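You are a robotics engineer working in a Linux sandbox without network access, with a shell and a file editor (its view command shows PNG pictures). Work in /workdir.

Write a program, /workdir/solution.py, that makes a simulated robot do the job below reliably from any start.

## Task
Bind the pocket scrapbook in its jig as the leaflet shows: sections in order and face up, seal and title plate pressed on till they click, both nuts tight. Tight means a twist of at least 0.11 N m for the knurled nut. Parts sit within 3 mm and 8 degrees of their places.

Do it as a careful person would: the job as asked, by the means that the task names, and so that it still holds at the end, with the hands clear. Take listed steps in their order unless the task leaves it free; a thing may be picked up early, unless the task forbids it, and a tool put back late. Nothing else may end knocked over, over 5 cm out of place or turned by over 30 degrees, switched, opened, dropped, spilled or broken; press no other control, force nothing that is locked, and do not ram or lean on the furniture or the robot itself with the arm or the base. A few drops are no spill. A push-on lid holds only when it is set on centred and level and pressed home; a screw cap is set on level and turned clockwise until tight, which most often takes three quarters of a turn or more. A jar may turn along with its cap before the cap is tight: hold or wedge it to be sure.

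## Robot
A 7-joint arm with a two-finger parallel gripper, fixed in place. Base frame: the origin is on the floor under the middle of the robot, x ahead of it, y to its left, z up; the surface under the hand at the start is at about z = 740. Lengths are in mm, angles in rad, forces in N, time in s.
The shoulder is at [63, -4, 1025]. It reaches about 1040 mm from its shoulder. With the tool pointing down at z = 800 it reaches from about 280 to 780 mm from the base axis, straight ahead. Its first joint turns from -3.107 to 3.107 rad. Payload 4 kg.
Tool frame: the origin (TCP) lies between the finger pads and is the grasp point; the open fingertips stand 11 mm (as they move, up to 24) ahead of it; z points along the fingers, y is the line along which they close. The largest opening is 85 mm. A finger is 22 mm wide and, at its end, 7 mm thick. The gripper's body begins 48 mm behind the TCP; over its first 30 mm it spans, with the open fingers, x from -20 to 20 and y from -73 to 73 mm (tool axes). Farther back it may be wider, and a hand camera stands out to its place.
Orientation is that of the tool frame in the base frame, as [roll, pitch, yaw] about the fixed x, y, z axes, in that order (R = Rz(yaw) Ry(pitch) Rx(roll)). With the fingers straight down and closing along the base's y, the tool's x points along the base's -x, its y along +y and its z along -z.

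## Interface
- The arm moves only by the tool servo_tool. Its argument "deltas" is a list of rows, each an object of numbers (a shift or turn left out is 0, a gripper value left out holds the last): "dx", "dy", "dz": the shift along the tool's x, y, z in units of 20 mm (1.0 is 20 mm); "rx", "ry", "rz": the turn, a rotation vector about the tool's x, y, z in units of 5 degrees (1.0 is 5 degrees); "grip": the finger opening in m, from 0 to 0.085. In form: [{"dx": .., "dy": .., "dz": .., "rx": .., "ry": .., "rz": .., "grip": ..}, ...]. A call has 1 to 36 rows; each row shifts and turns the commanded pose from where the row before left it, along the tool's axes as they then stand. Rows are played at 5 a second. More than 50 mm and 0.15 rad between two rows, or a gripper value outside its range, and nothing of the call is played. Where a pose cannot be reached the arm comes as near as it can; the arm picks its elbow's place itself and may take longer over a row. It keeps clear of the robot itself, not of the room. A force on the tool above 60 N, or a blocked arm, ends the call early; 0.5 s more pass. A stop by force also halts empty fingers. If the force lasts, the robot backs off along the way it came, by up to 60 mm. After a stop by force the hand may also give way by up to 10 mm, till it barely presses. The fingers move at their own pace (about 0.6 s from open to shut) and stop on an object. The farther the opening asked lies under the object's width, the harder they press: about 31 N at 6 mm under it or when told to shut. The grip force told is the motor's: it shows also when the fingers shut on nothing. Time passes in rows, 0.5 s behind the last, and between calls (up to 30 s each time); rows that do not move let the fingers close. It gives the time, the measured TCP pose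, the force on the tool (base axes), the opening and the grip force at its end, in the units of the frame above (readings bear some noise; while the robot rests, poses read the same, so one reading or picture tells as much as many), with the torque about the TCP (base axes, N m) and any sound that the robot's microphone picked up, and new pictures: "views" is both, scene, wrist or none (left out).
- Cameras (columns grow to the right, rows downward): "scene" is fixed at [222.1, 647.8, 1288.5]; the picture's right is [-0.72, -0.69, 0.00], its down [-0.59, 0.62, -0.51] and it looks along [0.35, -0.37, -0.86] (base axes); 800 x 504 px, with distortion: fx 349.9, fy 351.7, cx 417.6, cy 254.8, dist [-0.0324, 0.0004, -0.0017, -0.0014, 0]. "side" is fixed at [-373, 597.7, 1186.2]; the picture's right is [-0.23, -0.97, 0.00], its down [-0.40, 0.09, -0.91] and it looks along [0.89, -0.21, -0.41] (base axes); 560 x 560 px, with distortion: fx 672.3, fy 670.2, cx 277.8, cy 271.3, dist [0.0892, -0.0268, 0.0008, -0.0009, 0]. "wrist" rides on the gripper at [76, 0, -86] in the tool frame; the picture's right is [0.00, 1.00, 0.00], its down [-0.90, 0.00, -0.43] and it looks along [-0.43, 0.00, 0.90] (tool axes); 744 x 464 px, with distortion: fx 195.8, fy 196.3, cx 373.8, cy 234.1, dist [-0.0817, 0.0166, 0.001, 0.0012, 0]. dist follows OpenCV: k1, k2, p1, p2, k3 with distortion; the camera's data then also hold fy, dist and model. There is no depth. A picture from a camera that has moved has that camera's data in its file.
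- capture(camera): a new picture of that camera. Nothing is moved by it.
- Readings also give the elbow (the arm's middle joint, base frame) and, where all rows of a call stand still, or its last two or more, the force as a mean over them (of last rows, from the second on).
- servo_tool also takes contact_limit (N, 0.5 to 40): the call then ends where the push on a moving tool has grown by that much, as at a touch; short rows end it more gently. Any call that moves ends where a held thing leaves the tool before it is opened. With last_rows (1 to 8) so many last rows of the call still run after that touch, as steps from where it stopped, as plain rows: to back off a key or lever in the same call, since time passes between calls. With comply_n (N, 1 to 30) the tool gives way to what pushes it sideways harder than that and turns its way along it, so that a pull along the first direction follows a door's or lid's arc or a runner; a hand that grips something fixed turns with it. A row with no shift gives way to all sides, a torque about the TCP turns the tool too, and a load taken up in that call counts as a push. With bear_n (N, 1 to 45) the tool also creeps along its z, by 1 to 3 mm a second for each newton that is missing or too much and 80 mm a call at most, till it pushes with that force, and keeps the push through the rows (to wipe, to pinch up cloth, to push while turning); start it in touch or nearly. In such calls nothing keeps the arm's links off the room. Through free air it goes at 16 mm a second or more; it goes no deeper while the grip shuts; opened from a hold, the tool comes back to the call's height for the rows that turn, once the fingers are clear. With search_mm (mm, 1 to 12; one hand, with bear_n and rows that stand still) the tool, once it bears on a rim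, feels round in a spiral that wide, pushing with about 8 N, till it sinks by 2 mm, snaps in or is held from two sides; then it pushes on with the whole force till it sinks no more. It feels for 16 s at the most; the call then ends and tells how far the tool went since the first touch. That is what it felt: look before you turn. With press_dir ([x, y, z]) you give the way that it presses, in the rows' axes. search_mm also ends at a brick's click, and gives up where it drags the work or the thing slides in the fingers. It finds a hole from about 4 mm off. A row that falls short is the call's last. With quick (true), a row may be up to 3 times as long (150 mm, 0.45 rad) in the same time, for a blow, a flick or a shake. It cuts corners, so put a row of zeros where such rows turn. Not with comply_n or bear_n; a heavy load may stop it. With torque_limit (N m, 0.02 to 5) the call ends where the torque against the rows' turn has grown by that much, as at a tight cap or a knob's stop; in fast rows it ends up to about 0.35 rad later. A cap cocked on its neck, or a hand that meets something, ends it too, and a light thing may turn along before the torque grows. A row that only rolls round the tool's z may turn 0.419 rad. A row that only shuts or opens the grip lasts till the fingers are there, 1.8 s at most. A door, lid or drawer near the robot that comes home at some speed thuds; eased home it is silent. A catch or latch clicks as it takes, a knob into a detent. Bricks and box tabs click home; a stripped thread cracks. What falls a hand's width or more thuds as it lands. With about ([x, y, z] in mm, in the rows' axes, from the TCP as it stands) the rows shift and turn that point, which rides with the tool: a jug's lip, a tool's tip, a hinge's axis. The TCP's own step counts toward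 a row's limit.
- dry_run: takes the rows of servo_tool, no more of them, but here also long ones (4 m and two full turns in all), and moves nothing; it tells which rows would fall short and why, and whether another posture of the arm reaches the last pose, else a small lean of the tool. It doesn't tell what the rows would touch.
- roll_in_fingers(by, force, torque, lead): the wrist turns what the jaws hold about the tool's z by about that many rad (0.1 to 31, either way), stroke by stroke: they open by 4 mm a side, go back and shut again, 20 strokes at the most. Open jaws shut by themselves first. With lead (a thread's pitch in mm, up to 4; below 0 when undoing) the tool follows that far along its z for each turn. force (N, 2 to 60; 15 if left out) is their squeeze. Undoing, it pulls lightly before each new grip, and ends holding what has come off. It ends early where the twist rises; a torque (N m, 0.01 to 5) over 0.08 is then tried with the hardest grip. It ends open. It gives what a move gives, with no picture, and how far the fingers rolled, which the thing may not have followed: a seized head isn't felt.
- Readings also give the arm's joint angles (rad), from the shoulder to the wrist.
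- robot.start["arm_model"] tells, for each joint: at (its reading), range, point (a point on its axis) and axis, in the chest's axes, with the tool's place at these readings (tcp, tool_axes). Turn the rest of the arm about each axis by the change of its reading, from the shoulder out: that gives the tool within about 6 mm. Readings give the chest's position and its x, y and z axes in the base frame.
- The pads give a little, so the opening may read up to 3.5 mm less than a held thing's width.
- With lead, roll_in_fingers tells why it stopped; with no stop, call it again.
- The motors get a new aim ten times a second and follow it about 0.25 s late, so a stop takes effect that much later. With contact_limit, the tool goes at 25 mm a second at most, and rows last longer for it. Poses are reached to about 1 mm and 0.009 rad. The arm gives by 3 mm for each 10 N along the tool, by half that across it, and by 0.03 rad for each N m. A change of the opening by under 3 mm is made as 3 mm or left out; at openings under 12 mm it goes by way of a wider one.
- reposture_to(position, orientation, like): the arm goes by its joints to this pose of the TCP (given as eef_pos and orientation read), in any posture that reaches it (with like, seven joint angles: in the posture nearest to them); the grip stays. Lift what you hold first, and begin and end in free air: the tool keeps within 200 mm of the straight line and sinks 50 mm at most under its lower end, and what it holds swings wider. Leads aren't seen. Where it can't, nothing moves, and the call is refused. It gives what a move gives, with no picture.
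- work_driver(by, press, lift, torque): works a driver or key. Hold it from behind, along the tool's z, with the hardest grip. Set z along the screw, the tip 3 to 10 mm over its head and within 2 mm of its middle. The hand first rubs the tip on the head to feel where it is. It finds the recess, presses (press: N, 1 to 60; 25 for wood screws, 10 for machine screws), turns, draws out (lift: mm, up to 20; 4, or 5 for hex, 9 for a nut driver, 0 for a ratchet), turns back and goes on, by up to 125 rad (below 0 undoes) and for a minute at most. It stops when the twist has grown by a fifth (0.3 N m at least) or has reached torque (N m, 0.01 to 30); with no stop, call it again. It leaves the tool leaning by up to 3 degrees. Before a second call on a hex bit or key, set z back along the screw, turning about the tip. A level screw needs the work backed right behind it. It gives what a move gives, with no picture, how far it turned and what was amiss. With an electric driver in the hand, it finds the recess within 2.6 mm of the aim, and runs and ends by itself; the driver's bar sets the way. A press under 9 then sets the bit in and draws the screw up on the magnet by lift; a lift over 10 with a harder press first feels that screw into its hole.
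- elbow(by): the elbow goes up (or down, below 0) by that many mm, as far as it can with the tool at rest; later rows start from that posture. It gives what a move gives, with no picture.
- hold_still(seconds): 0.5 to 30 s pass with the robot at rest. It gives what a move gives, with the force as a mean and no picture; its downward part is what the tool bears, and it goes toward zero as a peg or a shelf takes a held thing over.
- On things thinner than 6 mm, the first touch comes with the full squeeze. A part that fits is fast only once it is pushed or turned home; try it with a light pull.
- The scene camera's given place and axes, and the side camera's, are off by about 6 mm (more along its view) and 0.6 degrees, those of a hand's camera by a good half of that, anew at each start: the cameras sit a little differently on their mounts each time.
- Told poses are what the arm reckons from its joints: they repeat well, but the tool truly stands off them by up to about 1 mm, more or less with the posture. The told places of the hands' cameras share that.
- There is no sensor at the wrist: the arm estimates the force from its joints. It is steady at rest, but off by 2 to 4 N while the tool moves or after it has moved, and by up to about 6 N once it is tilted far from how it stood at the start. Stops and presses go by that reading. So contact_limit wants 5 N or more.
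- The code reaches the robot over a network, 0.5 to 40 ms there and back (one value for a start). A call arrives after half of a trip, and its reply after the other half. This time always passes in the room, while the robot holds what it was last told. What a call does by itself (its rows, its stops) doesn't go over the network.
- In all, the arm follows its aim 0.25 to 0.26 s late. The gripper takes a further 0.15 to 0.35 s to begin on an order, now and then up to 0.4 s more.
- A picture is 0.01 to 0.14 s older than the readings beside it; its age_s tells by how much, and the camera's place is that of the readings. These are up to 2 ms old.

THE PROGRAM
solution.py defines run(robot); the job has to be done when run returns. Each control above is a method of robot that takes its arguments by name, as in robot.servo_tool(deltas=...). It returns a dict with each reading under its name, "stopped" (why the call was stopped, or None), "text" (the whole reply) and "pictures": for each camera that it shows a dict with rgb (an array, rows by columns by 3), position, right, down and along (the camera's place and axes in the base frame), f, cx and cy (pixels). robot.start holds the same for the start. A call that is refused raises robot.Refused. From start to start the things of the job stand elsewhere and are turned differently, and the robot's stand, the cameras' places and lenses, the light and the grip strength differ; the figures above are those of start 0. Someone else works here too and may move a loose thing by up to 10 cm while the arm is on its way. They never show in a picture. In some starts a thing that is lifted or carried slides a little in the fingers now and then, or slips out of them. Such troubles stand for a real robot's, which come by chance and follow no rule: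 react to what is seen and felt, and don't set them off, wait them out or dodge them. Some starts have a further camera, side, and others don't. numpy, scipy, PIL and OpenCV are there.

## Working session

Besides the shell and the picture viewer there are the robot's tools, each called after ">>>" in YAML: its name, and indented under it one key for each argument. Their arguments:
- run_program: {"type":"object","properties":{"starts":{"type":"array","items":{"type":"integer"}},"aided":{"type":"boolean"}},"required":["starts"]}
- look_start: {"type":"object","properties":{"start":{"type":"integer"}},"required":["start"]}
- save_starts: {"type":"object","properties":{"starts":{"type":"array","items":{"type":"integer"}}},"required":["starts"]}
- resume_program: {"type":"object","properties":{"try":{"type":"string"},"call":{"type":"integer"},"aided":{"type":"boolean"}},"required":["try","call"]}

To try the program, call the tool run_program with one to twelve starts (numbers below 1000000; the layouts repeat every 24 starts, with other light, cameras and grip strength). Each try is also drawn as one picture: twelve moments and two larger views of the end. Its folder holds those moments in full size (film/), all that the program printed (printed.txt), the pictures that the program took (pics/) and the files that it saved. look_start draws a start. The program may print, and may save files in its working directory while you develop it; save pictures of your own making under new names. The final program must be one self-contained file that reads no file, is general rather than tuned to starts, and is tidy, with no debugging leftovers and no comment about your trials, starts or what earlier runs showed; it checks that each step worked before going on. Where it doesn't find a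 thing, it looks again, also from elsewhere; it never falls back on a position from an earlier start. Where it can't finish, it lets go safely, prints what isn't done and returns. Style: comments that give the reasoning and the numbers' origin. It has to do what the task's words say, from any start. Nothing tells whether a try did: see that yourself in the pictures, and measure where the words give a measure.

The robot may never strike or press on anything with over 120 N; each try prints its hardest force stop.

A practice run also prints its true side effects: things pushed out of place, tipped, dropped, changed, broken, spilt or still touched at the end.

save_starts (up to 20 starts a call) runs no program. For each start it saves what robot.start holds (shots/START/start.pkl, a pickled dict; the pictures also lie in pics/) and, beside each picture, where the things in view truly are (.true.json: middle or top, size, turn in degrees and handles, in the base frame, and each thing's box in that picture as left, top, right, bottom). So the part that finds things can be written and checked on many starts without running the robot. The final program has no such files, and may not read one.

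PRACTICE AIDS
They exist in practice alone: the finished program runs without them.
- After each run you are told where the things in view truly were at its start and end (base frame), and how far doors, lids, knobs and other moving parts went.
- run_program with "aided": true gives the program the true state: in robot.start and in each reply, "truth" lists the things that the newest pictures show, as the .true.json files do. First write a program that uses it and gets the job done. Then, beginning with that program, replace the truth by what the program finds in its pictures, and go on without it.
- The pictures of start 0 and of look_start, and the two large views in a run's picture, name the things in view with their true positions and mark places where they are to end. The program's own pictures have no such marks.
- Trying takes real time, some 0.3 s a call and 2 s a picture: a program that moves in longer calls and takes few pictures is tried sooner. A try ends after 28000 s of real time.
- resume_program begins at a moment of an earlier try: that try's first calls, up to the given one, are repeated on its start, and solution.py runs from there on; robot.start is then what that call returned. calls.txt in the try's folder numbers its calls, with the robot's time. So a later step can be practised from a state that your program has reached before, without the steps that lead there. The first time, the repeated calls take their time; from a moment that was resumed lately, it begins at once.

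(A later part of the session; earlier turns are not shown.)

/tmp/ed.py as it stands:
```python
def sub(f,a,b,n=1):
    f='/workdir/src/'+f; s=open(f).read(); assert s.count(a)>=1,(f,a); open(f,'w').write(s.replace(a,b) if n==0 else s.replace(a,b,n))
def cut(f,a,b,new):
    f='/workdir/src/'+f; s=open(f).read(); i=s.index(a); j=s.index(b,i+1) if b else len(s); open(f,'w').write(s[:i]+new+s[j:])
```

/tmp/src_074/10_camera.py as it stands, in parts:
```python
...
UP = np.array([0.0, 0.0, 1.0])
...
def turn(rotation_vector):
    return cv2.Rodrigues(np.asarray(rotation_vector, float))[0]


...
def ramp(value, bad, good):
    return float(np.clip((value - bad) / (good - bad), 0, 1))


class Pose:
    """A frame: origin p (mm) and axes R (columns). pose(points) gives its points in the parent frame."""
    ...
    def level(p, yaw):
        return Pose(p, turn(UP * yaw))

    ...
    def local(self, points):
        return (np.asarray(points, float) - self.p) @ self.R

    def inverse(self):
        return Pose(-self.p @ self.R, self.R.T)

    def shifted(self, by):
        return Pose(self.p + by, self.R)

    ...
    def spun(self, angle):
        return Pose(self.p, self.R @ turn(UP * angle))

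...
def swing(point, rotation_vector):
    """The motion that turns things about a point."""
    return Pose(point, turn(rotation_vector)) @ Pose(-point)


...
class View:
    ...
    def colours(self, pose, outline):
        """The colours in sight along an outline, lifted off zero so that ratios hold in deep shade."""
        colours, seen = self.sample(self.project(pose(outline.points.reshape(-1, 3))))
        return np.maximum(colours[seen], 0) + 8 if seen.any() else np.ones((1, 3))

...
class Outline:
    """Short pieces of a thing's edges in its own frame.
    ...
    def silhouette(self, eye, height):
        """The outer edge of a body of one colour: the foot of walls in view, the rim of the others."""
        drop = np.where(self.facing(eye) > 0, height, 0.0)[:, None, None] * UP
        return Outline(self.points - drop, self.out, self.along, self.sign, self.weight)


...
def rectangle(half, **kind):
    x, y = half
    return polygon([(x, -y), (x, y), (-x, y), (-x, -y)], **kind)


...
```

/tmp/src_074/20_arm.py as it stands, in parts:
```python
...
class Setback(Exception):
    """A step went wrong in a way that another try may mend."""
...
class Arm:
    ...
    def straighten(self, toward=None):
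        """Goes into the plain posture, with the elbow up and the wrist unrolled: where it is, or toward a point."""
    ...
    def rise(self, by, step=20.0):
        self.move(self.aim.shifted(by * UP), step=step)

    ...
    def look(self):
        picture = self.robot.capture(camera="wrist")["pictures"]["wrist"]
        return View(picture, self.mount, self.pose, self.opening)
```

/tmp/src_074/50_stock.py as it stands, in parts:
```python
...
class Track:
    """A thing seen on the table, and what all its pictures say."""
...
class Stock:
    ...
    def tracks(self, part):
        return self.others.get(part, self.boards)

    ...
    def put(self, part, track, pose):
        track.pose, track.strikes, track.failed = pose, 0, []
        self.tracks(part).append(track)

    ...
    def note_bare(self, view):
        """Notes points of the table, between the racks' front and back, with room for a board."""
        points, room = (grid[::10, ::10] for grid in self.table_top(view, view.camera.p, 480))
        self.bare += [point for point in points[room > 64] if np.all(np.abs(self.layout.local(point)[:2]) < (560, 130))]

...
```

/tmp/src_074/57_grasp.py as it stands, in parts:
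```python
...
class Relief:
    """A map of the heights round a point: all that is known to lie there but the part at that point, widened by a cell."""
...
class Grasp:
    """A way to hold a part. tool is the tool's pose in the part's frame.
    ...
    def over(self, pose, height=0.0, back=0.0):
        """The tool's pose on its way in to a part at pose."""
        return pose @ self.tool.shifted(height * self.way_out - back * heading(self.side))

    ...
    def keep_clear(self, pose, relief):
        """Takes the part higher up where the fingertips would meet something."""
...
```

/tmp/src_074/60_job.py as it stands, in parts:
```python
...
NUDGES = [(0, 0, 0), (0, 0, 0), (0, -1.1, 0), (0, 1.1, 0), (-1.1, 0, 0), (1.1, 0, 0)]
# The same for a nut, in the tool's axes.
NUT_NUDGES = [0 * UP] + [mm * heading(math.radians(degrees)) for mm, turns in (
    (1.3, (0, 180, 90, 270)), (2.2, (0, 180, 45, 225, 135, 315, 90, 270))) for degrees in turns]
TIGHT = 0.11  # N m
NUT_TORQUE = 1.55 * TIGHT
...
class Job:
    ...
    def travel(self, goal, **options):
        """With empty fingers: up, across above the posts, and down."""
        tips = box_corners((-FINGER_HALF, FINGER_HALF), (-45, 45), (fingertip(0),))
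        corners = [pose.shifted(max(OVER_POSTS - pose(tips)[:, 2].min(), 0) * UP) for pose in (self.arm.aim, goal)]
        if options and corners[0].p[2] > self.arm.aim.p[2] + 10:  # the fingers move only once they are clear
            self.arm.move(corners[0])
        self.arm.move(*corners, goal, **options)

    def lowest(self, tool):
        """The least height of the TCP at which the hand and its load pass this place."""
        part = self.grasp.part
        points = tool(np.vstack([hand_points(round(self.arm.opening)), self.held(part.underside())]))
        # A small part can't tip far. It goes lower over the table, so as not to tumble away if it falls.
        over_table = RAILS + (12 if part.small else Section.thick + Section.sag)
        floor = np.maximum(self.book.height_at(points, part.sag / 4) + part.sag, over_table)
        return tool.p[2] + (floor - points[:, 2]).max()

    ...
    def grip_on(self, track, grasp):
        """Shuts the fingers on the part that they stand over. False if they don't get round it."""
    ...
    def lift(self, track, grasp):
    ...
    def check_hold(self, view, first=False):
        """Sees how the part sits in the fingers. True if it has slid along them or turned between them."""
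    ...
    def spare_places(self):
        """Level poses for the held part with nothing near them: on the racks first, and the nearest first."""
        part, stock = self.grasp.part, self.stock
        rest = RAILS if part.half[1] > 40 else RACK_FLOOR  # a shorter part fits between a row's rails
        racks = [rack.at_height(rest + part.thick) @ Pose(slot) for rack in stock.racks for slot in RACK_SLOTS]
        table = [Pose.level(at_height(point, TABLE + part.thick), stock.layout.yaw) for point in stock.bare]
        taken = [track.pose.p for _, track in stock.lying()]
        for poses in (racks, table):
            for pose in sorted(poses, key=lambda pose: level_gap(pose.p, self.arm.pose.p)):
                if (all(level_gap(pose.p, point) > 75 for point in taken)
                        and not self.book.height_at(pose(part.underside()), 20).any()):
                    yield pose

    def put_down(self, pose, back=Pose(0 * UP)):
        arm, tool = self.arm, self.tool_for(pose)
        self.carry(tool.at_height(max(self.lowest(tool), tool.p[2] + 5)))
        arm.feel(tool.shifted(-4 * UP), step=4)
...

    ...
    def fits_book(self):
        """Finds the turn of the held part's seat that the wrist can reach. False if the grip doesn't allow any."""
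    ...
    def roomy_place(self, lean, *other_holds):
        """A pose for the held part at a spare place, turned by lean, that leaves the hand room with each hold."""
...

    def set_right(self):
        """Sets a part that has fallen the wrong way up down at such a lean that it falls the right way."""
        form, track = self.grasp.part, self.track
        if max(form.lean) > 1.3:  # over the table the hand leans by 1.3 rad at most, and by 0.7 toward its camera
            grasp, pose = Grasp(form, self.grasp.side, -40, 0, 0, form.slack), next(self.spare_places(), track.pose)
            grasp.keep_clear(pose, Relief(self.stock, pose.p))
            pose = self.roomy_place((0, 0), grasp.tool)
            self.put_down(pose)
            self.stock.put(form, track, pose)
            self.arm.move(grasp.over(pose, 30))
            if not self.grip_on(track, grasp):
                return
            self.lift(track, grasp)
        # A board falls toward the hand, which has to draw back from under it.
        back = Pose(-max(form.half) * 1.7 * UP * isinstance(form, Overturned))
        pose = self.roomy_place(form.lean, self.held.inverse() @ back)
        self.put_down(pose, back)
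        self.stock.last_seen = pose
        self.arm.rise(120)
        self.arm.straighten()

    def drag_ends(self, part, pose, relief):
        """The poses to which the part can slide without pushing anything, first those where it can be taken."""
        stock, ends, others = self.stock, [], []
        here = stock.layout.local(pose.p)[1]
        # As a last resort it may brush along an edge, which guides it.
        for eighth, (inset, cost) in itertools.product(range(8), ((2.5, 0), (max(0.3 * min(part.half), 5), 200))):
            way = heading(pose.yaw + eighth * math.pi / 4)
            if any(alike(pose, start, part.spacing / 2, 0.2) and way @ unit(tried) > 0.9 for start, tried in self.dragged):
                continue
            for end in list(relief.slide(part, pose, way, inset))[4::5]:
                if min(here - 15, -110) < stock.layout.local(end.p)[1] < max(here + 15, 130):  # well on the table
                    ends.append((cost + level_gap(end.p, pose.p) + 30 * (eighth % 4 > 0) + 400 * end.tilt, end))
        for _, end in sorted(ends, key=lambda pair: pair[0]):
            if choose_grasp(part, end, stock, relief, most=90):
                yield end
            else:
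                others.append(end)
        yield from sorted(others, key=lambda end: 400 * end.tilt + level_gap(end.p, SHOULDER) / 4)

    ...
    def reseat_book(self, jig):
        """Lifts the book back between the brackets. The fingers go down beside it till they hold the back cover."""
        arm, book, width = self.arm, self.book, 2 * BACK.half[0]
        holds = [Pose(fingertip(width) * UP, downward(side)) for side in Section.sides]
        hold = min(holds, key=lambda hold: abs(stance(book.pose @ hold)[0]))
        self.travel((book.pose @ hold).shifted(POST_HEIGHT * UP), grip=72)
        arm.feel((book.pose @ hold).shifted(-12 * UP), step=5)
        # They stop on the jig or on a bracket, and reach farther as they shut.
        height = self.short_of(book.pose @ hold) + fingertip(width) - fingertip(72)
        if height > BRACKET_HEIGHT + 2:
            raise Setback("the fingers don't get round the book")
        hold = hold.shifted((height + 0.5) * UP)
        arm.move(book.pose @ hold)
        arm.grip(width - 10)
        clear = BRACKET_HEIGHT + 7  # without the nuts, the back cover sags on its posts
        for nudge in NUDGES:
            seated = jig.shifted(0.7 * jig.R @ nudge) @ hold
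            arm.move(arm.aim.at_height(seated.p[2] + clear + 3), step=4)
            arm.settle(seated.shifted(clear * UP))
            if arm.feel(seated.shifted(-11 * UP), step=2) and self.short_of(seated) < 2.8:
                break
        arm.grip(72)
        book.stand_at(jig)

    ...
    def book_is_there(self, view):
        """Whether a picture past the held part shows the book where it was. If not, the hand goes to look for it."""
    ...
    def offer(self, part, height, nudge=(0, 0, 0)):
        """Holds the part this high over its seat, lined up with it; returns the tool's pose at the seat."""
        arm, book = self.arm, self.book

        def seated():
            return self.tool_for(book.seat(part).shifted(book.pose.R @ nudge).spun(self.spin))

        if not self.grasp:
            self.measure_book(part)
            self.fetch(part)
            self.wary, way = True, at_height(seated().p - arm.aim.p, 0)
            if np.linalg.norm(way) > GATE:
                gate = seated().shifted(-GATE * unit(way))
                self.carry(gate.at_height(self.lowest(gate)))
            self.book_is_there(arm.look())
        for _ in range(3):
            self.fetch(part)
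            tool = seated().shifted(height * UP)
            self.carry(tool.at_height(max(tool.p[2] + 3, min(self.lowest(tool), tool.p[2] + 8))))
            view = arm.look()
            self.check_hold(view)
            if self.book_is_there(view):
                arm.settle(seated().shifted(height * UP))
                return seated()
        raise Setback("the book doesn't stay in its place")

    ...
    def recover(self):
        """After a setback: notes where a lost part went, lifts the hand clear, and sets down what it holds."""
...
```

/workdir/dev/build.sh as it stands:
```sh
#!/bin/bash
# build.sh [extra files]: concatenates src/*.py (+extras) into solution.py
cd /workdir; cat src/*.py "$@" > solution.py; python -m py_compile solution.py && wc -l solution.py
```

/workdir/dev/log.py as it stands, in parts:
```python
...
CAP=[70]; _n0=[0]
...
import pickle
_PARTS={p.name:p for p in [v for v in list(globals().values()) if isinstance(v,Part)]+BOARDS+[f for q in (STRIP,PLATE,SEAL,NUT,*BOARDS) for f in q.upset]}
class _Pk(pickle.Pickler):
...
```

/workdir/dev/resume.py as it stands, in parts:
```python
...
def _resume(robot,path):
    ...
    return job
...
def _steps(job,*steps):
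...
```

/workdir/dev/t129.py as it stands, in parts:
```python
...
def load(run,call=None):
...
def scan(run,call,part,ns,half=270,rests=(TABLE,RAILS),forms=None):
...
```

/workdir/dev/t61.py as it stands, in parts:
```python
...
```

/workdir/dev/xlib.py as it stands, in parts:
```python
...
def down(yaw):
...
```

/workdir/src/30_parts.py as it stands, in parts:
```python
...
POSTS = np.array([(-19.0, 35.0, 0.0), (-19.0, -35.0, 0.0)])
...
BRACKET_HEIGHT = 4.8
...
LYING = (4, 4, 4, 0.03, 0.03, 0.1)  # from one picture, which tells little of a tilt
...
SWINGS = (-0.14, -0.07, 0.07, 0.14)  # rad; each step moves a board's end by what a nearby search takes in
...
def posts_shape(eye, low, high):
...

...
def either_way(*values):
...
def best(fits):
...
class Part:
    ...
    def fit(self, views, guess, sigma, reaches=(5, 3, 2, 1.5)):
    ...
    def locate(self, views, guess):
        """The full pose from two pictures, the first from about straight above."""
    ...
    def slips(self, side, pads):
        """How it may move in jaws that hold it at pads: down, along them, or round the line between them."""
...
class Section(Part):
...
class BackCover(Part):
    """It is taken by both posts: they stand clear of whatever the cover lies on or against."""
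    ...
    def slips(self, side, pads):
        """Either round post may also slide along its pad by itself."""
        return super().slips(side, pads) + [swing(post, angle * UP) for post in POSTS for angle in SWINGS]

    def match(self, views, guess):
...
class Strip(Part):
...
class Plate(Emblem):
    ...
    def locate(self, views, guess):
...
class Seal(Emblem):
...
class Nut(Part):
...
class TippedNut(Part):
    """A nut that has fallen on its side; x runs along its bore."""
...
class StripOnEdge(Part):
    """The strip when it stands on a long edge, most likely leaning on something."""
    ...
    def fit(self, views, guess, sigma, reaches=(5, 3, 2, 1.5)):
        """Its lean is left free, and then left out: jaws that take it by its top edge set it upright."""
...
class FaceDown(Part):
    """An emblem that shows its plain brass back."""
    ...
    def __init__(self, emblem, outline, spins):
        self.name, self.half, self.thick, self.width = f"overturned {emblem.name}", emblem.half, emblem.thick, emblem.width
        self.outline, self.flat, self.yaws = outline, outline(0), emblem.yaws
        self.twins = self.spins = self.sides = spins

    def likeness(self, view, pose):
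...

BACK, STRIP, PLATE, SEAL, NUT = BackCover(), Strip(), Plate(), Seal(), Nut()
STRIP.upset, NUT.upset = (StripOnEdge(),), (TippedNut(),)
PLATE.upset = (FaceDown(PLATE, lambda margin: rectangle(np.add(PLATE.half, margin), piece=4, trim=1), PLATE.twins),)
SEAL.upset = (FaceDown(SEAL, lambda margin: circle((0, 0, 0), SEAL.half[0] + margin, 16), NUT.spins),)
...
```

```bash
cd /workdir; cat src/10_camera.py; cat dev/resume.py /tmp/m.py
```

```text
# ---------------------------------------------------------------- geometry

UP = np.array([0.0, 0.0, 1.0])


def heading(angle):
    """Level unit vector at this angle from the base's x."""
    return np.array([math.cos(angle), math.sin(angle), 0.0])


def bearing(vector):
    return math.atan2(vector[1], vector[0])


def wrap(angle):
    return (angle + math.pi) % (2 * math.pi) - math.pi


def turn(rotation_vector):
    return cv2.Rodrigues(np.asarray(rotation_vector, float))[0]


def turn_vector(matrix):
    return Rotation.from_matrix(matrix).as_rotvec()


def unit(vectors):
    return vectors / (np.linalg.norm(vectors, axis=-1, keepdims=True) + 1e-12)


def at_height(point, z):
    return np.array([point[0], point[1], z], float)


def level_gap(a, b):
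    return math.hypot(a[0] - b[0], a[1] - b[1])


def ramp(value, bad, good):
    return float(np.clip((value - bad) / (good - bad), 0, 1))


class Pose:
    """A frame: origin p (mm) and axes R (columns). pose(points) gives its points in the parent frame."""

    def __init__(self, p, R=np.eye(3)):
        self.p, self.R = np.array(p, float), np.array(R, float)

    @staticmethod
    def level(p, yaw):
        return Pose(p, turn(UP * yaw))

    def __call__(self, points):
        return np.asarray(points, float) @ self.R.T + self.p

    def __matmul__(self, other):
        return Pose(self(other.p), self.R @ other.R)

    def local(self, points):
        return (np.asarray(points, float) - self.p) @ self.R

    def inverse(self):
        return Pose(-self.p @ self.R, self.R.T)

    def shifted(self, by):
        return Pose(self.p + by, self.R)

    def at_height(self, z):
        return Pose(at_height(self.p, z), self.R)

    def along_sight(self, eye, z):
        """Slid along the line from eye to height z: one picture tells a direction much better than a distance."""
        return self.shifted((self.p - eye) * (z - self.p[2]) / (self.p[2] - eye[2]))

    def nudged(self, six):
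        """Shifted by six[:3] and turned about its own origin by six[3:], both in the parent's axes."""
        return Pose(self.p + six[:3], turn(six[3:]) @ self.R)

    def spun(self, angle):
        return Pose(self.p, self.R @ turn(UP * angle))

    @property
    def yaw(self):
        return bearing(self.R[:, 0])

    @property
    def tilt(self):
        return math.acos(min(1.0, abs(self.R[2, 2])))


def swing(point, rotation_vector):
    """The motion that turns things about a point."""
    return Pose(point, turn(rotation_vector)) @ Pose(-point)


def alike(a, b, mm, rad):
    return np.linalg.norm(a.p - b.p) < mm and np.linalg.norm(turn_vector(a.R.T @ b.R)) < rad


# ---------------------------------------------------------------- pictures

def fingertip(opening):
    """How far the fingertips stand ahead of the TCP; felt by touching the table at these openings."""
    return float(np.interp(opening, [0, 16, 28, 40, 54, 66, 85], [24.0, 24.3, 23.9, 22.8, 20.6, 17.4, 11.0]))


def box_corners(xs, ys, zs):
    return np.stack(np.meshgrid(xs, ys, zs, indexing="ij"), -1).reshape(-1, 3).astype(float)


def box_height(pose, half, points):
    """The height of a box's top face, which lies at pose, over or under each point; 0 beside it."""
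    heights = points[:, 2] - pose.local(points)[:, 2] / max(pose.R[2, 2], 0.1)
    return heights * (np.abs(pose.local(np.c_[points[:, :2], heights])[:, :2]) < half).all(1)


def hand_hulls(opening):
    """Convex pieces that cover the gripper, in the tool frame: body, then pad, back and links of each finger."""
    tip, half = fingertip(opening), opening / 2
    hulls = [np.vstack([box_corners((-16, 16), (-35, 35), (-49,)), box_corners((-38, 38), (-45, 45), (-75, -100))])]
    for side in (-1, 1):
        def span(x, inner, outer, *zs):
            return box_corners((-x, x), (side * inner, side * outer), zs)

        knuckle = span(14, half + 6, half + 16, tip - 38)
        hulls += [span(11, half, half + 7.5, tip, tip - 38), np.vstack([span(8, half + 6, half + 10, tip - 8), knuckle]),
                  np.vstack([knuckle, span(19, half + 5, half + 22, tip - 50), span(20, 8, 64 + half / 4, -62, -90)])]
    return hulls


class View:
    """One picture and its camera. mount is the found error of the hand camera's told pose, in its own axes."""

    def __init__(self, picture, mount=np.zeros(6), tool=None, opening=0.0):
        self.rgb = np.asarray(picture["rgb"], np.float32)
        u, _, vt = np.linalg.svd(np.array([picture["right"], picture["down"], picture["along"]], float).T)
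        self.told = Pose(picture["position"], u @ vt)
        self.focal = np.array([picture["f"], picture.get("fy", picture["f"])], float)
        self.middle = np.array([picture["cx"], picture["cy"]], float)
        self.dist = np.array(picture.get("dist", np.zeros(5)), float)
        self.tool, self.opening = tool, opening
        self.remount(mount)
        self.clear = np.ones(self.rgb.shape[:2], np.uint8)
        if tool is not None:
            for hull in hand_hulls(opening):
                self.blank(tool(hull))

    def remount(self, mount):
        self.camera = self.told @ Pose(mount[:3], turn(mount[3:]))

    def recoloured(self, rgb):
        other = copy.copy(self)
        other.rgb = np.asarray(rgb, np.float32)
        return other

    def through_lens(self, rays):
        """The pixels for these slopes (right, down) of the line of sight."""
        x, y = rays[..., 0], rays[..., 1]
        r2 = np.minimum(x * x + y * y, 9.0)  # the lens polynomial means nothing far outside the picture
        k1, k2, p1, p2, k3 = self.dist
        gain = 1 + r2 * (k1 + r2 * (k2 + r2 * k3))
        return self.middle + self.focal * np.stack([x * gain + 2 * p1 * x * y + p2 * (r2 + 2 * x * x),
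                                                    y * gain + p1 * (r2 + 2 * y * y) + 2 * p2 * x * y], -1)

    def project(self, points):
        local = self.camera.local(points)
        depth = local[..., 2:]
        return np.where(depth > 1.0, self.through_lens(local[..., :2] / np.maximum(depth, 1.0)), -1e4)

    def blank(self, hull, margin=2):
        """Leaves out the part of the picture that a convex body covers."""
        local = self.camera.local(hull)
        ring = cv2.convexHull((local[:, :2] / np.maximum(local[:, 2:], 8.0)).astype(np.float32))
        # Points between the corners follow the bend that the wide lens gives a straight edge.
        rays = ring + (np.roll(ring, -1, 0) - ring) * np.linspace(0, 1, 20)[:, None]
        outline = [self.through_lens(rays.reshape(-1, 2)).round().astype(np.int32)]
        cv2.fillPoly(self.clear, outline, 0)
        cv2.polylines(self.clear, outline, True, 0, 2 * margin)

    def without(self, hull):
        other = copy.copy(self)
        other.clear = self.clear.copy()
        other.blank(hull)
        return other

    def sample(self, pixels):
        """Colours at these pixels, and whether each lies in the picture and clear of the hand."""
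        grid = pixels.reshape(pixels.shape[0], -1, 2).astype(np.float32)
        colours = cv2.remap(self.rgb, grid, None, cv2.INTER_CUBIC, borderMode=cv2.BORDER_REPLICATE)
        seen = cv2.remap(self.clear, grid, None, cv2.INTER_NEAREST) > 0
        return colours.reshape(pixels.shape[:-1] + (3,)), seen.reshape(pixels.shape[:-1])

    def colours(self, pose, outline):
        """The colours in sight along an outline, lifted off zero so that ratios hold in deep shade."""
        colours, seen = self.sample(self.project(pose(outline.points.reshape(-1, 3))))
        return np.maximum(colours[seen], 0) + 8 if seen.any() else np.ones((1, 3))

    def plan(self, pose, half, step):
        """The picture redrawn on a plane: rows run along the pose's y, columns along its x."""
        xs, ys = (np.arange(-round(h / step), round(h / step) + 1) * step for h in half)
        points = pose(np.stack(np.broadcast_arrays(xs[None, :], ys[:, None], 0.0), -1))
        return self.sample(self.project(points)) + (points,)


# ---------------------------------------------------------------- fitting outlines to pictures

SAMPLES = 6  # per piece of an outline; their mean profile evens out grain and printed patterns


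class Outline:
    """Short pieces of a thing's edges in its own frame.

    points, out (away from the thing) and along are pieces x SAMPLES x 3. sign is +1 where the outside is the
    brighter side, -1 where it is the darker, 0 where that isn't known.
    """

    def __init__(self, points, out, along, sign=0, weight=1.0):
        self.points = np.asarray(points, float)
        self.out, self.along = (np.broadcast_to(v, self.points.shape) for v in (out, along))
        self.sign, self.weight = (np.broadcast_to(v, len(self.points)).astype(float) for v in (sign, weight))

    def __add__(self, other):
        return Outline(*(np.concatenate([getattr(self, name), getattr(other, name)])
                         for name in ("points", "out", "along", "sign", "weight")))

    def only(self, keep):
        return Outline(self.points[keep], self.out[keep], self.along[keep], self.sign[keep], self.weight[keep])

    def moved(self, by, trust=1.0):
        return Outline(self.points + by, self.out, self.along, self.sign, self.weight * trust)

    def facing(self, eye):
        """Tangent of the angle under which the wall below each piece is seen; below 0 the wall is hidden."""
        sight = eye - self.points.mean(1)
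        return (sight * self.out.mean(1)).sum(1) / np.maximum(sight[:, 2], 1.0)

    def upper_rim(self, eye):
        """A wall in view adds its foot as a second edge close by, so its rim is trusted less."""
        return Outline(self.points, self.out, self.along, self.sign,
                       self.weight * np.where(self.facing(eye) > 0.03, 0.3, 1.0))

    def silhouette(self, eye, height):
        """The outer edge of a body of one colour: the foot of walls in view, the rim of the others."""
        drop = np.where(self.facing(eye) > 0, height, 0.0)[:, None, None] * UP
        return Outline(self.points - drop, self.out, self.along, self.sign, self.weight)


def joined(outlines):
    first, *others = outlines
    return sum(others, first)


def spread(pieces):
    return ((np.arange(pieces * SAMPLES) + 0.5) / (pieces * SAMPLES)).reshape(pieces, SAMPLES, 1)


def line(start, end, out, piece=10.0, **kind):
    start, end = np.asarray(start, float), np.asarray(end, float)
    pieces = max(1, round(np.linalg.norm(end - start) / piece))
    return Outline(start + spread(pieces) * (end - start), out, unit(end - start), **kind)


def polygon(corners, z=0.0, trim=1.5, piece=10.0, **kind):
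    """Sides of a polygon, each cut short by trim at its corners, which blur rounds off."""
    corners = np.array([at_height(c, z) for c in corners])
    following = np.roll(corners, -1, 0)
    sense = np.sign(np.cross(corners, following)[:, 2].sum())
    return joined(line(a + unit(b - a) * trim, b - unit(b - a) * trim, sense * np.cross(unit(b - a), UP), piece, **kind)
                  for a, b in zip(corners, following))


def rectangle(half, **kind):
    x, y = half
    return polygon([(x, -y), (x, y), (-x, y), (-x, -y)], **kind)


def circle(centre, radius, pieces=8, **kind):
    angles = spread(pieces)[..., 0] * 2 * math.pi
    out = np.stack([np.cos(angles), np.sin(angles), 0 * angles], -1)
    return Outline(np.asarray(centre, float) + radius * out, out, np.cross(UP, out), **kind)


def rod(eye, foot, low, high, radius, **kind):
    """The two silhouette lines of an upright rod."""
    foot = np.asarray(foot, float)
    sight = at_height(eye - foot, 0.0)
    side = unit(np.cross(UP, sight))
    left, right = (line(foot + s * radius * side + low * UP, foot + s * radius * side + high * UP, s * side, **kind)
                   for s in (-1, 1))
    return left + right


class Edges:
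    """Where a picture shows the pieces of an outline, looked for within reach pixels of a supposed pose."""

    def __init__(self, view, outline, pose, reach):
        world = pose(outline.points)
        pixels = view.project(world)
        along = unit(view.project(world + 0.5 * outline.along @ pose.R.T) - pixels)
        normal = along[..., ::-1] * [1, -1]
        outward = view.project(world + 0.5 * outline.out @ pose.R.T) - pixels
        normal = normal * np.where((normal * outward).sum(-1, keepdims=True) < 0, -1, 1)
        steps = np.arange(-reach - 1.0, reach + 1.01, 0.25)
        colours, seen = view.sample(pixels[:, :, None] + normal[:, :, None] * steps[:, None])
        profile = colours.mean(1)
        # The step over 1.5 pixels, relative to the brightness there, so that shade and full light count alike.
        step = (profile[:, 6:] - profile[:, :-6]) / (profile.mean((1, 2)) + 40)[:, None, None]
        strength = np.sqrt((step ** 2).mean(-1))
        strength[step.mean(-1) * outline.sign[:, None] < 0] = 0
        offsets, inner = steps[4:-4], strength[:, 1:-1]
        peak = (inner >= strength[:, :-2]) & (inner > strength[:, 2:])
        best = (peak * inner * np.exp(-(offsets / reach) ** 2)).argmax(1)
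        rows = np.arange(len(best))
        before, top, after = (strength[rows, best + k] for k in range(3))
        offset = offsets[best] + 0.125 * (before - after) / np.minimum(before - 2 * top + after, -1e-6)
        visible = seen[:, :, len(steps) // 2 - 4:len(steps) // 2 + 5].all((1, 2)) & seen[rows, :, best + 4].all(1)
        found = visible & peak[rows, best] & (top > 0.025)
        self.view, self.outline, self.found, self.visible = view, outline, found, visible
        self.points, self.normal = outline.points[found], normal[found]
        self.target = (pixels * normal).sum(-1).mean(1)[found] + offset[found]
        self.weight = (outline.weight * np.minimum(top / 0.12, 1.0))[found]

    def errors(self, pose):
        return (self.view.project(pose(self.points)) * self.normal).sum(-1).mean(1) - self.target


EDGE_NOISE = 0.35  # pixels; the scatter of a piece about a good fit


class Fit:
    """The pose of a thing from its outline in one or more views.

    shape(eye) gives the outline as seen from eye (in the thing's frame). The guess holds the result with the
    spreads in sigma (mm, rad; its own axes). Where mount is given, the hand camera's mount is refined too.
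    support is the share of the pieces in sight that lie on an edge; shown is the share in sight.
    """

    def __init__(self, views, shape, guess, sigma, reaches=(5, 3, 2, 1.5), mount=None):
        sigma = np.array(sigma if mount is None else (*sigma, *MOUNT_SIGMA), float)
        state = np.zeros(6) if mount is None else np.r_[np.zeros(6), mount]

        def pose_at(values):
            if mount is not None:
                for view in views:
                    view.remount(values[6:])
            return guess @ Pose(values[:3], turn(values[3:6]))

        def errors_at(values):
            pose = pose_at(values)
            return np.concatenate([e.errors(pose) for e in edges])

        probe = np.tile([1e-2] * 3 + [1e-4] * 3, len(state) // 6)
        for reach in reaches:
            pose = pose_at(state)
            edges = [Edges(view, shape(pose.local(view.camera.p)), pose, reach) for view in views]
            weight = np.concatenate([e.weight for e in edges])
            errors = errors_at(state)
            slopes = np.stack([errors_at(state + d) - errors for d in np.diag(probe)], 1) / probe
            change = np.zeros(len(state))
            for width in np.geomspace(reach, max(reach / 4, 0.5), 6):  # stray edges lose their say step by step
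                trust = weight / (1 + ((errors + slopes @ change) / width) ** 2) ** 2 / EDGE_NOISE ** 2
                normal = slopes.T @ (slopes * trust[:, None]) + np.diag(sigma ** -2)
                change = -np.linalg.solve(normal, slopes.T @ (trust * errors) + state / sigma ** 2)
            state = state + change
        self.pose, self.mount, self.edges = pose_at(state), state[6:], edges
        in_sight = sum((e.outline.weight * e.visible).sum() for e in edges)
        self.support = (weight * np.exp(-(errors_at(state) / 0.9) ** 2)).sum() / max(in_sight, 1e-6)
        self.shown = in_sight / sum(e.outline.weight.sum() for e in edges)


# The hand camera is told to be off by about 3.5 mm (more along its view) and 0.35 degrees.
MOUNT_SIGMA = (5.0, 5.0, 10.0, 0.01, 0.01, 0.01)


# ---- dev harness: goes on from a saved state
def _resume(robot,path):
    job=_load('/workdir/runs/'+path,robot); _J[0]=job
    for p in (STRIP,PLATE,SEAL,NUT,*BOARDS): job.stock.others.setdefault(p.upset[0],[])
    job.arm.read(robot.hold_still(seconds=0.5)); job.arm.aim=job.arm.pose
    return job
def _lost(job,part,at):
    job.stock.tracks(part).clear() if part is not NUT else None
    job.stock.disturbed.add(part); job.stock.last_seen=job.stock.layout@Pose.level(at[:3],at[3])
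def _steps(job,*steps):
    for s in steps:
        t=job.attempt(*s); log('RESULT',t); print(t)
    job.withdraw()
def run(robot):
    try: _main(robot)
    except TooLong: log('TOO LONG'); print('too long')
    except Exception: log(traceback.format_exc()); print('EXCEPTION')
def _displace(job,dx,dy,deg):
    global NUDGES
    job.measure_book(BOARDS[0]); jig=job.book.pose; keep=NUDGES; NUDGES=keep[:1]
    job.reseat_book(jig@Pose.level((dx,dy,0),math.radians(deg))); NUDGES=keep
    job.book.pose=jig; job.recover(); log('DISPLACED',dx,dy,deg)
def _main(robot):
    CAP[0]=30
    job=_resume(robot,'070_start283/state'+str(CALL)+'.pkl')
    for d in ((6,0,0),(0,-7,0),(-5,4,6),(12,-20,-25),(-2,0,0)):
        _displace(job,*d)
        t=job.attempt(job.measure_book,BOARDS[0]); log('RESULT',t,P(job.book.pose))
    job.withdraw()
CALL=339
```

```bash
cd /workdir/dev; python t61.py 074_start289 18,19,20,23,24,25 2 0.9; grep -n "" ../runs/074_start289/calls.txt | sed -n 33,50p | cut -c1-120
```

```text
33:33 62.9 s servo_tool
34:34 62.9 s capture
35:35 64.5 s servo_tool
36:36 69.2 s servo_tool
37:37 69.2 s capture
38:38 72.8 s servo_tool
39:39 72.8 s capture
40:40 74.8 s servo_tool
41:41 82.2 s servo_tool
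42:42 83.9 s servo_tool
43:43 85.0 s servo_tool
44:44 86.4 s servo_tool
45:45 87.3 s servo_tool
46:46 88.7 s elbow
47:47 95.2 s servo_tool
48:48 95.3 s capture
49:49 96.4 s servo_tool
50:50 96.5 s capture
```

View /workdir/view/a.png

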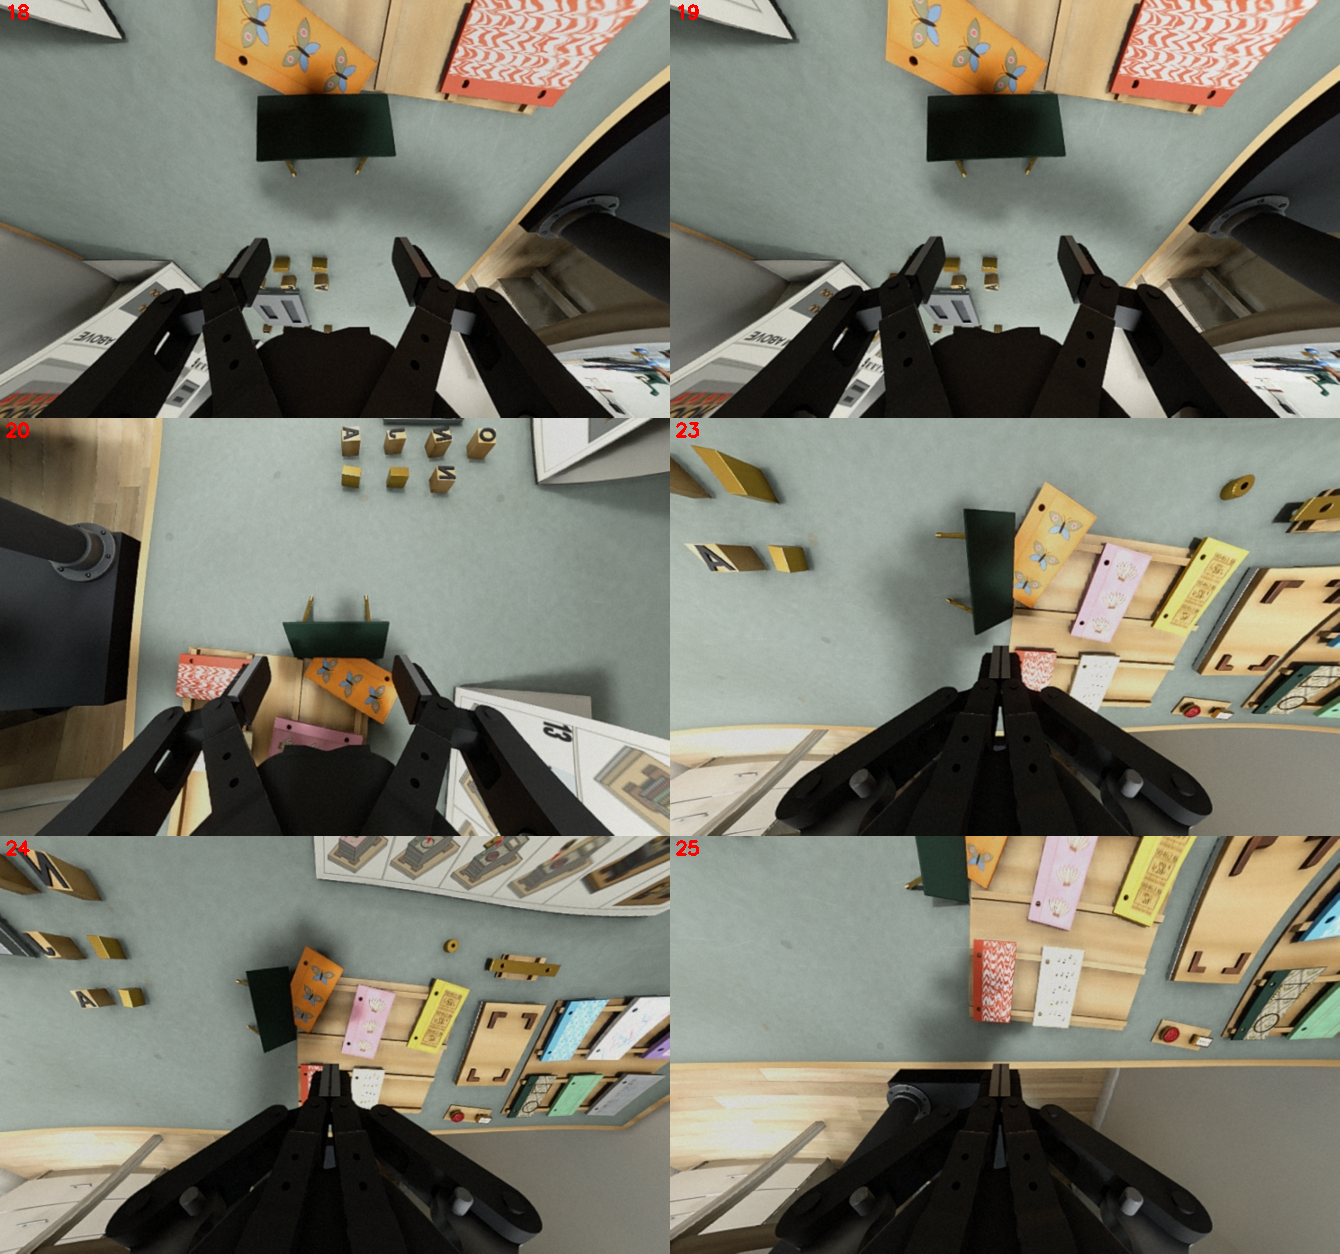

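```bash
cd /workdir; cat > /tmp/e2.py <<'E'
import sys; sys.path.insert(0,'/tmp')
from ed import *
# face-down emblems
sub('30_parts.py','''        self.outline, self.flat, self.yaws = outline, outline(0), emblem.yaws
        self.twins = self.spins = self.sides = spins
''','''        self.emblem, self.outline, self.flat, self.yaws = emblem, outline, outline(0), emblem.yaws
        self.twins = self.spins = self.sides = spins

    def wrong_side(self, views, pose):
        return self.emblem.locate(views, pose).quality > self.emblem.least
''')
# back cover
sub('10_camera.py','''    def facing(self, eye):''','''    def placed(self, pose):
        return Outline(pose(self.points), self.out @ pose.R.T, self.along @ pose.R.T, self.sign, self.weight)

    def facing(self, eye):''')
sub('30_parts.py','''        """Either round post may also slide along its pad by itself."""
        return super().slips(side, pads) + [swing(post, angle * UP) for post in POSTS for angle in SWINGS]
''','''        """Either round post may also slide along its pad by itself, and the free edge may swing right down."""
        return (super().slips(side, pads) + [swing(post, angle * UP) for post in POSTS for angle in SWINGS]
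                + [swing(pads, (0, angle, 0)) for angle in np.arange(0.25, 2.0, 0.1)])
''')
sub('30_parts.py','''BACK, STRIP, PLATE, SEAL, NUT = BackCover(), Strip(), Plate(), Seal(), Nut()
STRIP.upset, NUT.upset = (StripOnEdge(),), (TippedNut(),)
''','''class FallenBack(Part):
    """The back cover when it rests on its free edge and the tips of its posts, which point along x."""

    name = "fallen back cover"
    half, thick, stands = (22.0, 54.0), 17.0, 29.0  # its frame is level with the middles of the posts
    cover = Pose((0, 0, 5.2), turn((0, 2.225, 0)))  # the turn that brings edge and tips to one height
    underside_up = cover @ Pose(-BackCover.thick * UP, turn((0, math.pi, 0)))
    flat = rectangle((17, 54))
    flips, sides = BackCover.flips, BackCover.sides
    grip_at, width, slack, tips = (38.0, 0.0), BackCover.width, BackCover.slack, 8.0
    lean, tipping_rolls = FaceDown.lean, ()

    def shape(self, eye):
        board = rectangle(BackCover.half, sign=1).silhouette(self.underside_up.local(eye), BackCover.thick)
        return board.placed(self.underside_up) + posts_shape(self.cover.local(eye), 25, 55).placed(self.cover)

    def match(self, views, guess):
        # The sloping board looks wider or narrower from aside, so the guess may have caught only one long edge.
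        return best(self.fit(views, guess.spun(flip) @ Pose((aside, 0, 0)), LYING, (8, 5, 3, 2, 1.5))
                    for flip, aside in itertools.product(self.flips, either_way(9)))

    def likeness(self, view, pose):
        """Dark all over, and so are not its surroundings."""
        face, beyond = (view.colours(pose @ self.underside_up, rectangle(half)).mean(-1) for half in ((20, 46), (36, 60)))
        return ramp(np.percentile(face, 90) / np.median(beyond), 0.9, 0.6)

    def corners(self):
        return self.cover(np.vstack([BACK.corners(), POSTS + BACK.stands * UP]))


BACK, STRIP, PLATE, SEAL, NUT = BackCover(), Strip(), Plate(), Seal(), Nut()
BACK.upset, STRIP.upset, NUT.upset = (FallenBack(),), (StripOnEdge(),), (TippedNut(),)
''')
sub('30_parts.py','"""Dark all over, and so are not its surroundings."""','"""Its cloth is darker all over than what lies round it."""')
sub('60_job.py','else Section.thick + Section.sag)','else Section.thick + part.sag)')
sub('60_job.py','''        part, stock = self.grasp.part, self.stock
        spins = (0.0, math.pi) if''','''        part, stock, hand = self.grasp.part, self.stock, self.held.inverse().R
        lean = math.acos(np.clip(-hand[2, 2], -1, 1))
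        if part is BACK and lean > max(LEAN_TO_CAMERA, self.grasp.tool.tilt + 0.15):  # it has swung between the pads
            return self.tip_back((0.0, max(lean - (MOST_LEAN if hand[2, 0] > 0 else LEAN_TO_CAMERA), 0.0)))
        spins = (0.0, math.pi) if''')
cut('60_job.py','''    def set_right(self):''','''    def drag_ends''','''    def tip_back(self, lean, back=Pose(0 * UP)):
        """Sets the held part down at this lean, and leaves it to fall flat."""
        pose = self.roomy_place(lean, self.held.inverse() @ back)
        self.put_down(pose, back)
        self.stock.last_seen = pose
        self.arm.rise(120)
        self.arm.straighten()

    def set_right(self):
        """Sets a part that has fallen the wrong way up down at such a lean that it falls the right way."""
        form, track = self.grasp.part, self.track
        if max(form.lean) > MOST_LEAN:  # so it is first taken anew, by a hand that leans the other way
            side = self.grasp.side if len(form.spins) > 1 else form.sides[0]
            grasp = Grasp(form, side, -math.degrees(LEAN_TO_CAMERA), 0, 0, form.slack)
            pose = next(self.spare_places(), track.pose)
            grasp.keep_clear(pose, Relief(self.stock, pose.p))
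            pose = self.roomy_place((0, 0), grasp.tool)
            self.put_down(pose)
            self.stock.put(form, track, pose)
            self.travel(grasp.over(pose, 30 + form.stands))
            if not self.grip_on(track, grasp):
                return
            self.lift(track, grasp)
        # A board falls toward the hand, which has to draw back from under it.
        self.tip_back(form.lean, Pose(-max(form.half) * 1.7 * UP * isinstance(form, Overturned)))

''')
sub('60_job.py','''TIGHT = 0.11''','''MOST_LEAN, LEAN_TO_CAMERA = 1.3, 0.7  # rad; with more, the hand's body or its camera would meet the table
TIGHT = 0.11''')
sub('60_job.py','''# The same for a nut, in the tool's axes.
''','''# The same for the brackets, where the cover's 0.6 mm of play is all there is.
BRACKET_NUDGES = 0.7 * np.array(NUDGES + [(x, y, 0) for x in (-1.2, 1.2) for y in (-1.2, 1.2)]
                                + [2.2 * np.array(nudge) for nudge in NUDGES[2:]])
# The same for a nut, in the tool's axes.
''')
sub('60_job.py','''        for nudge in NUDGES:
            seated = jig.shifted(0.7 * jig.R @ nudge) @ hold''','''        for nudge in BRACKET_NUDGES:
            seated = jig.shifted(jig.R @ nudge) @ hold''')
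sub('60_job.py','''        for nudge in NUDGES:
            seated = self.offer(BACK, BRACKET_HEIGHT + 3, 0.7 * np.array(nudge))''','''        for nudge in BRACKET_NUDGES:
            seated = self.offer(BACK, BRACKET_HEIGHT + 3, nudge)''')
sub('60_job.py','''            self.check_hold(view)
            if self.book_is_there(view):
                arm.settle''','''            self.check_hold(view)
            if self.fits_book() and self.book_is_there(view):
                arm.settle''')
sub('60_job.py','''raise Setback("the book doesn't stay in its place")''','''raise Setback(f"the book or the {part.name} doesn't stay in its place")''')
E
python /tmp/e2.py; sed -i 's/for q in (STRIP,PLATE,SEAL,NUT,\*BOARDS) for f/for q in (BACK,STRIP,PLATE,SEAL,NUT,*BOARDS) for f/' dev/log.py dev/st.py; sed -i 's/for p in (STRIP,PLATE,SEAL,NUT,\*BOARDS): job/for p in (BACK,STRIP,PLATE,SEAL,NUT,*BOARDS): job/' dev/resume.py dev/t129.py; bash dev/build.sh dev/log.py; cd dev; cat > t146.py <<'E'
from t129 import *
scan('074_start289',17,BACK,range(18,40),forms=BACK.upset)
print('--'); scan('074_start290',17,BACK,list(range(10,13))+list(range(31,36)),forms=BACK.upset)
E
python t146.py; grep -l "back cover is not in sight" ../runs/*/log.txt
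```

```text
2852 solution.py
18 fallen back cover [('(-349.4,70.2,765.3 y179.1 t6.7)', 0.88)] 5.3s
19 fallen back cover [('(-349.6,70.1,765.1 y178.8 t6.8)', 0.9)] 5.3s
20 fallen back cover [('(-349.9,69.7,765.6 y178.8 t6.8)', 0.91)] 5.2s
21 fallen back cover [('(-349.6,70.3,765.4 y178.9 t7.5)', 0.91)] 5.1s
23 fallen back cover [('(-349.8,69.9,765.0 y178.9 t6.8)', 0.9)] 5.4s
24 fallen back cover [('(-350.8,69.4,762.8 y179.1 t6.8)', 0.9)] 5.5s
26 fallen back cover [('(-350.1,70.1,764.0 y179.3 t6.1)', 0.91)] 5.3s
37 fallen back cover [('(150.7,-112.2,739.8 y3.1 t3.5)', 0.56)] 5.1s
--
../runs/074_start289/log.txt
```

```bash
cd /workdir; cat > /tmp/m.py <<'E'
def _main(robot):
    CAP[0]=45; t=robot.start['time_s']
    if t>400:
        job=_resume(robot,'074_start295/state378.pkl'); st=job.stock
        st.tracks(PLATE).clear(); st.disturbed.add(PLATE); st.last_seen=job.arm.pose@Pose((0,0,20)); st.last_seen=Pose.level(st.last_seen.p,st.layout.yaw)
        job.recover(); return _steps(job,(job.press_on,PLATE))
    job=_resume(robot,'074_start289/state17.pkl'); st=job.stock; st.disturbed.add(BACK)
    if t<80:
        D=[json.loads(l) for l in open('/workdir/runs/074_start289/data.jsonl')]
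        h=[d for d in D if d['kind']=='held'][0]; j=json.load(open('/workdir/runs/074_start289/'+h['view']+'.json'))
        tool=Pose(j['eef'],Rotation.from_euler('xyz',j['ori']).as_matrix()); pose=Pose(np.array(h['p']),np.array(h['R']))
        job.grasp=Grasp(BACK,0.0,0,0,0,5.1); job.held=job.seen=tool.inverse()@pose; job.track=Track(pose)
        st.note_bare(job.arm.look())
    else:
        st.last_seen=st.layout@Pose.level((-400,64,-15),math.pi)
    _steps(job,(job.lay_back_cover,))
E
bash dev/build.sh dev/log.py dev/resume.py /tmp/m.py; sed -n 394,398p runs/074_start295/calls.txt
```

```text
2887 solution.py
394 516.0 s capture
395 517.3 s servo_tool
396 518.9 s servo_tool
397 522.6 s servo_tool
398 525.3 s servo_tool
```

>>> resume_program:
  try: "074_start289"
  call: 39

```text
start 289: the program ran to its end; ended at 296 s after 151 calls; force stops 0; side effects: none; picture: runs/075_start289/film.png
truly, at the start (base frame, mm): binding jig middle [425.0, 470.0, 751.0], turned 0.0 degrees; back cover middle [299.0, 362.0, 780.0], turned 68.0 degrees; road map section middle [634.0, 502.0, 753.0], turned -1.0 degrees; marbled section middle [121.0, 389.0, 753.0], turned -4.0 degrees; ledger section middle [638.0, 362.0, 753.0], turned 3.0 degrees; bus ticket section middle [309.0, 513.0, 753.0], turned -6.0 degrees; postage section middle [722.0, 504.0, 753.0], turned -1.0 degrees; music section middle [209.0, 381.0, 753.0], turned -4.0 degrees; blue patterned section middle [546.0, 500.0, 753.0], turned 3.0 degrees; moth section middle [134.0, 529.0, 753.0], turned -6.0 degrees; dictionary section middle [726.0, 364.0, 753.0], turned -1.0 degrees; shell section middle [222.0, 521.0, 753.0], turned -4.0 degrees; front cover middle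 [550.0, 360.0, 753.0], turned 1.0 degrees; brass spine strip middle [422.0, 596.0, 752.0], turned 87.0 degrees; bee seal medallion middle [406.0, 315.0, 754.0], turned -10.0 degrees; title plate middle [469.0, 304.0, 753.0], turned -10.0 degrees
truly, at the end (base frame, mm): binding jig middle [426.0, 472.0, 751.0], turned -1.0 degrees; back cover middle [426.0, 473.0, 790.0], turned -1.0 degrees; road map section middle [634.0, 502.0, 753.0], turned -1.0 degrees; marbled section middle [121.0, 389.0, 753.0], turned -4.0 degrees; ledger section middle [638.0, 362.0, 753.0], turned 3.0 degrees; bus ticket section middle [309.0, 513.0, 753.0], turned -6.0 degrees; postage section middle [722.0, 504.0, 753.0], turned -1.0 degrees; music section middle [209.0, 381.0, 753.0], turned -4.0 degrees; blue patterned section middle [546.0, 500.0, 753.0], turned 3.0 degrees; moth section middle [134.0, 529.0, 753.0], turned -6.0 degrees; dictionary section middle [726.0, 364.0, 753.0], turned -1.0 degrees; shell section middle [222.0, 521.0, 753.0], turned -4.0 degrees; front cover middle [550.0, 360.0, 753.0], turned 1.0 degrees; brass spine strip middle [422.0, 596.0, 752.0], turned 87.0 degrees; bee seal medallion middle [406.0, 315.0, 754.0], turned -10.0 degrees; title plate middle [469.0, 304.0, 753.0], turned -10.0 degrees
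None
```

>>> resume_program:
  try: "074_start289"
  call: 50

```text
start 289: the program ran to its end; ended at 395 s after 191 calls; force stops 0; side effects: none; picture: runs/076_start289/film.png
truly, at the start (base frame, mm): binding jig middle [425.0, 470.0, 751.0], turned 0.0 degrees; back cover middle [299.0, 362.0, 780.0], turned 68.0 degrees; road map section middle [634.0, 502.0, 753.0], turned -1.0 degrees; marbled section middle [121.0, 389.0, 753.0], turned -4.0 degrees; ledger section middle [638.0, 362.0, 753.0], turned 3.0 degrees; bus ticket section middle [309.0, 513.0, 753.0], turned -6.0 degrees; postage section middle [722.0, 504.0, 753.0], turned -1.0 degrees; music section middle [209.0, 381.0, 753.0], turned -4.0 degrees; blue patterned section middle [546.0, 500.0, 753.0], turned 3.0 degrees; moth section middle [134.0, 529.0, 753.0], turned -6.0 degrees; dictionary section middle [726.0, 364.0, 753.0], turned -1.0 degrees; shell section middle [222.0, 521.0, 753.0], turned -4.0 degrees; front cover middle [550.0, 360.0, 753.0], turned 1.0 degrees; brass spine strip middle [422.0, 596.0, 752.0], turned 87.0 degrees; bee seal medallion middle [406.0, 315.0, 754.0], turned -10.0 degrees; title plate middle [469.0, 304.0, 753.0], turned -10.0 degrees
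truly, at the end (base frame, mm): binding jig middle [426.0, 472.0, 751.0], turned -1.0 degrees; back cover middle [48.0, 534.0, 745.0], turned 179.0 degrees; road map section middle [634.0, 502.0, 753.0], turned -1.0 degrees; marbled section middle [122.0, 389.0, 753.0], turned -4.0 degrees; ledger section middle [638.0, 362.0, 753.0], turned 3.0 degrees; bus ticket section middle [308.0, 520.0, 753.0], turned -14.0 degrees; postage section middle [722.0, 504.0, 753.0], turned -1.0 degrees; music section middle [209.0, 381.0, 753.0], turned -4.0 degrees; blue patterned section middle [546.0, 500.0, 753.0], turned 3.0 degrees; moth section middle [121.0, 558.0, 753.0], turned -29.0 degrees; dictionary section middle [726.0, 364.0, 753.0], turned -1.0 degrees; shell section middle [203.0, 512.0, 753.0], turned -12.0 degrees; front cover middle [550.0, 360.0, 753.0], turned 1.0 degrees; brass spine strip middle [422.0, 596.0, 752.0], turned 87.0 degrees; bee seal medallion middle [406.0, 315.0, 754.0], turned -10.0 degrees; title plate middle [469.0, 304.0, 753.0], turned -10.0 degrees
too long
```

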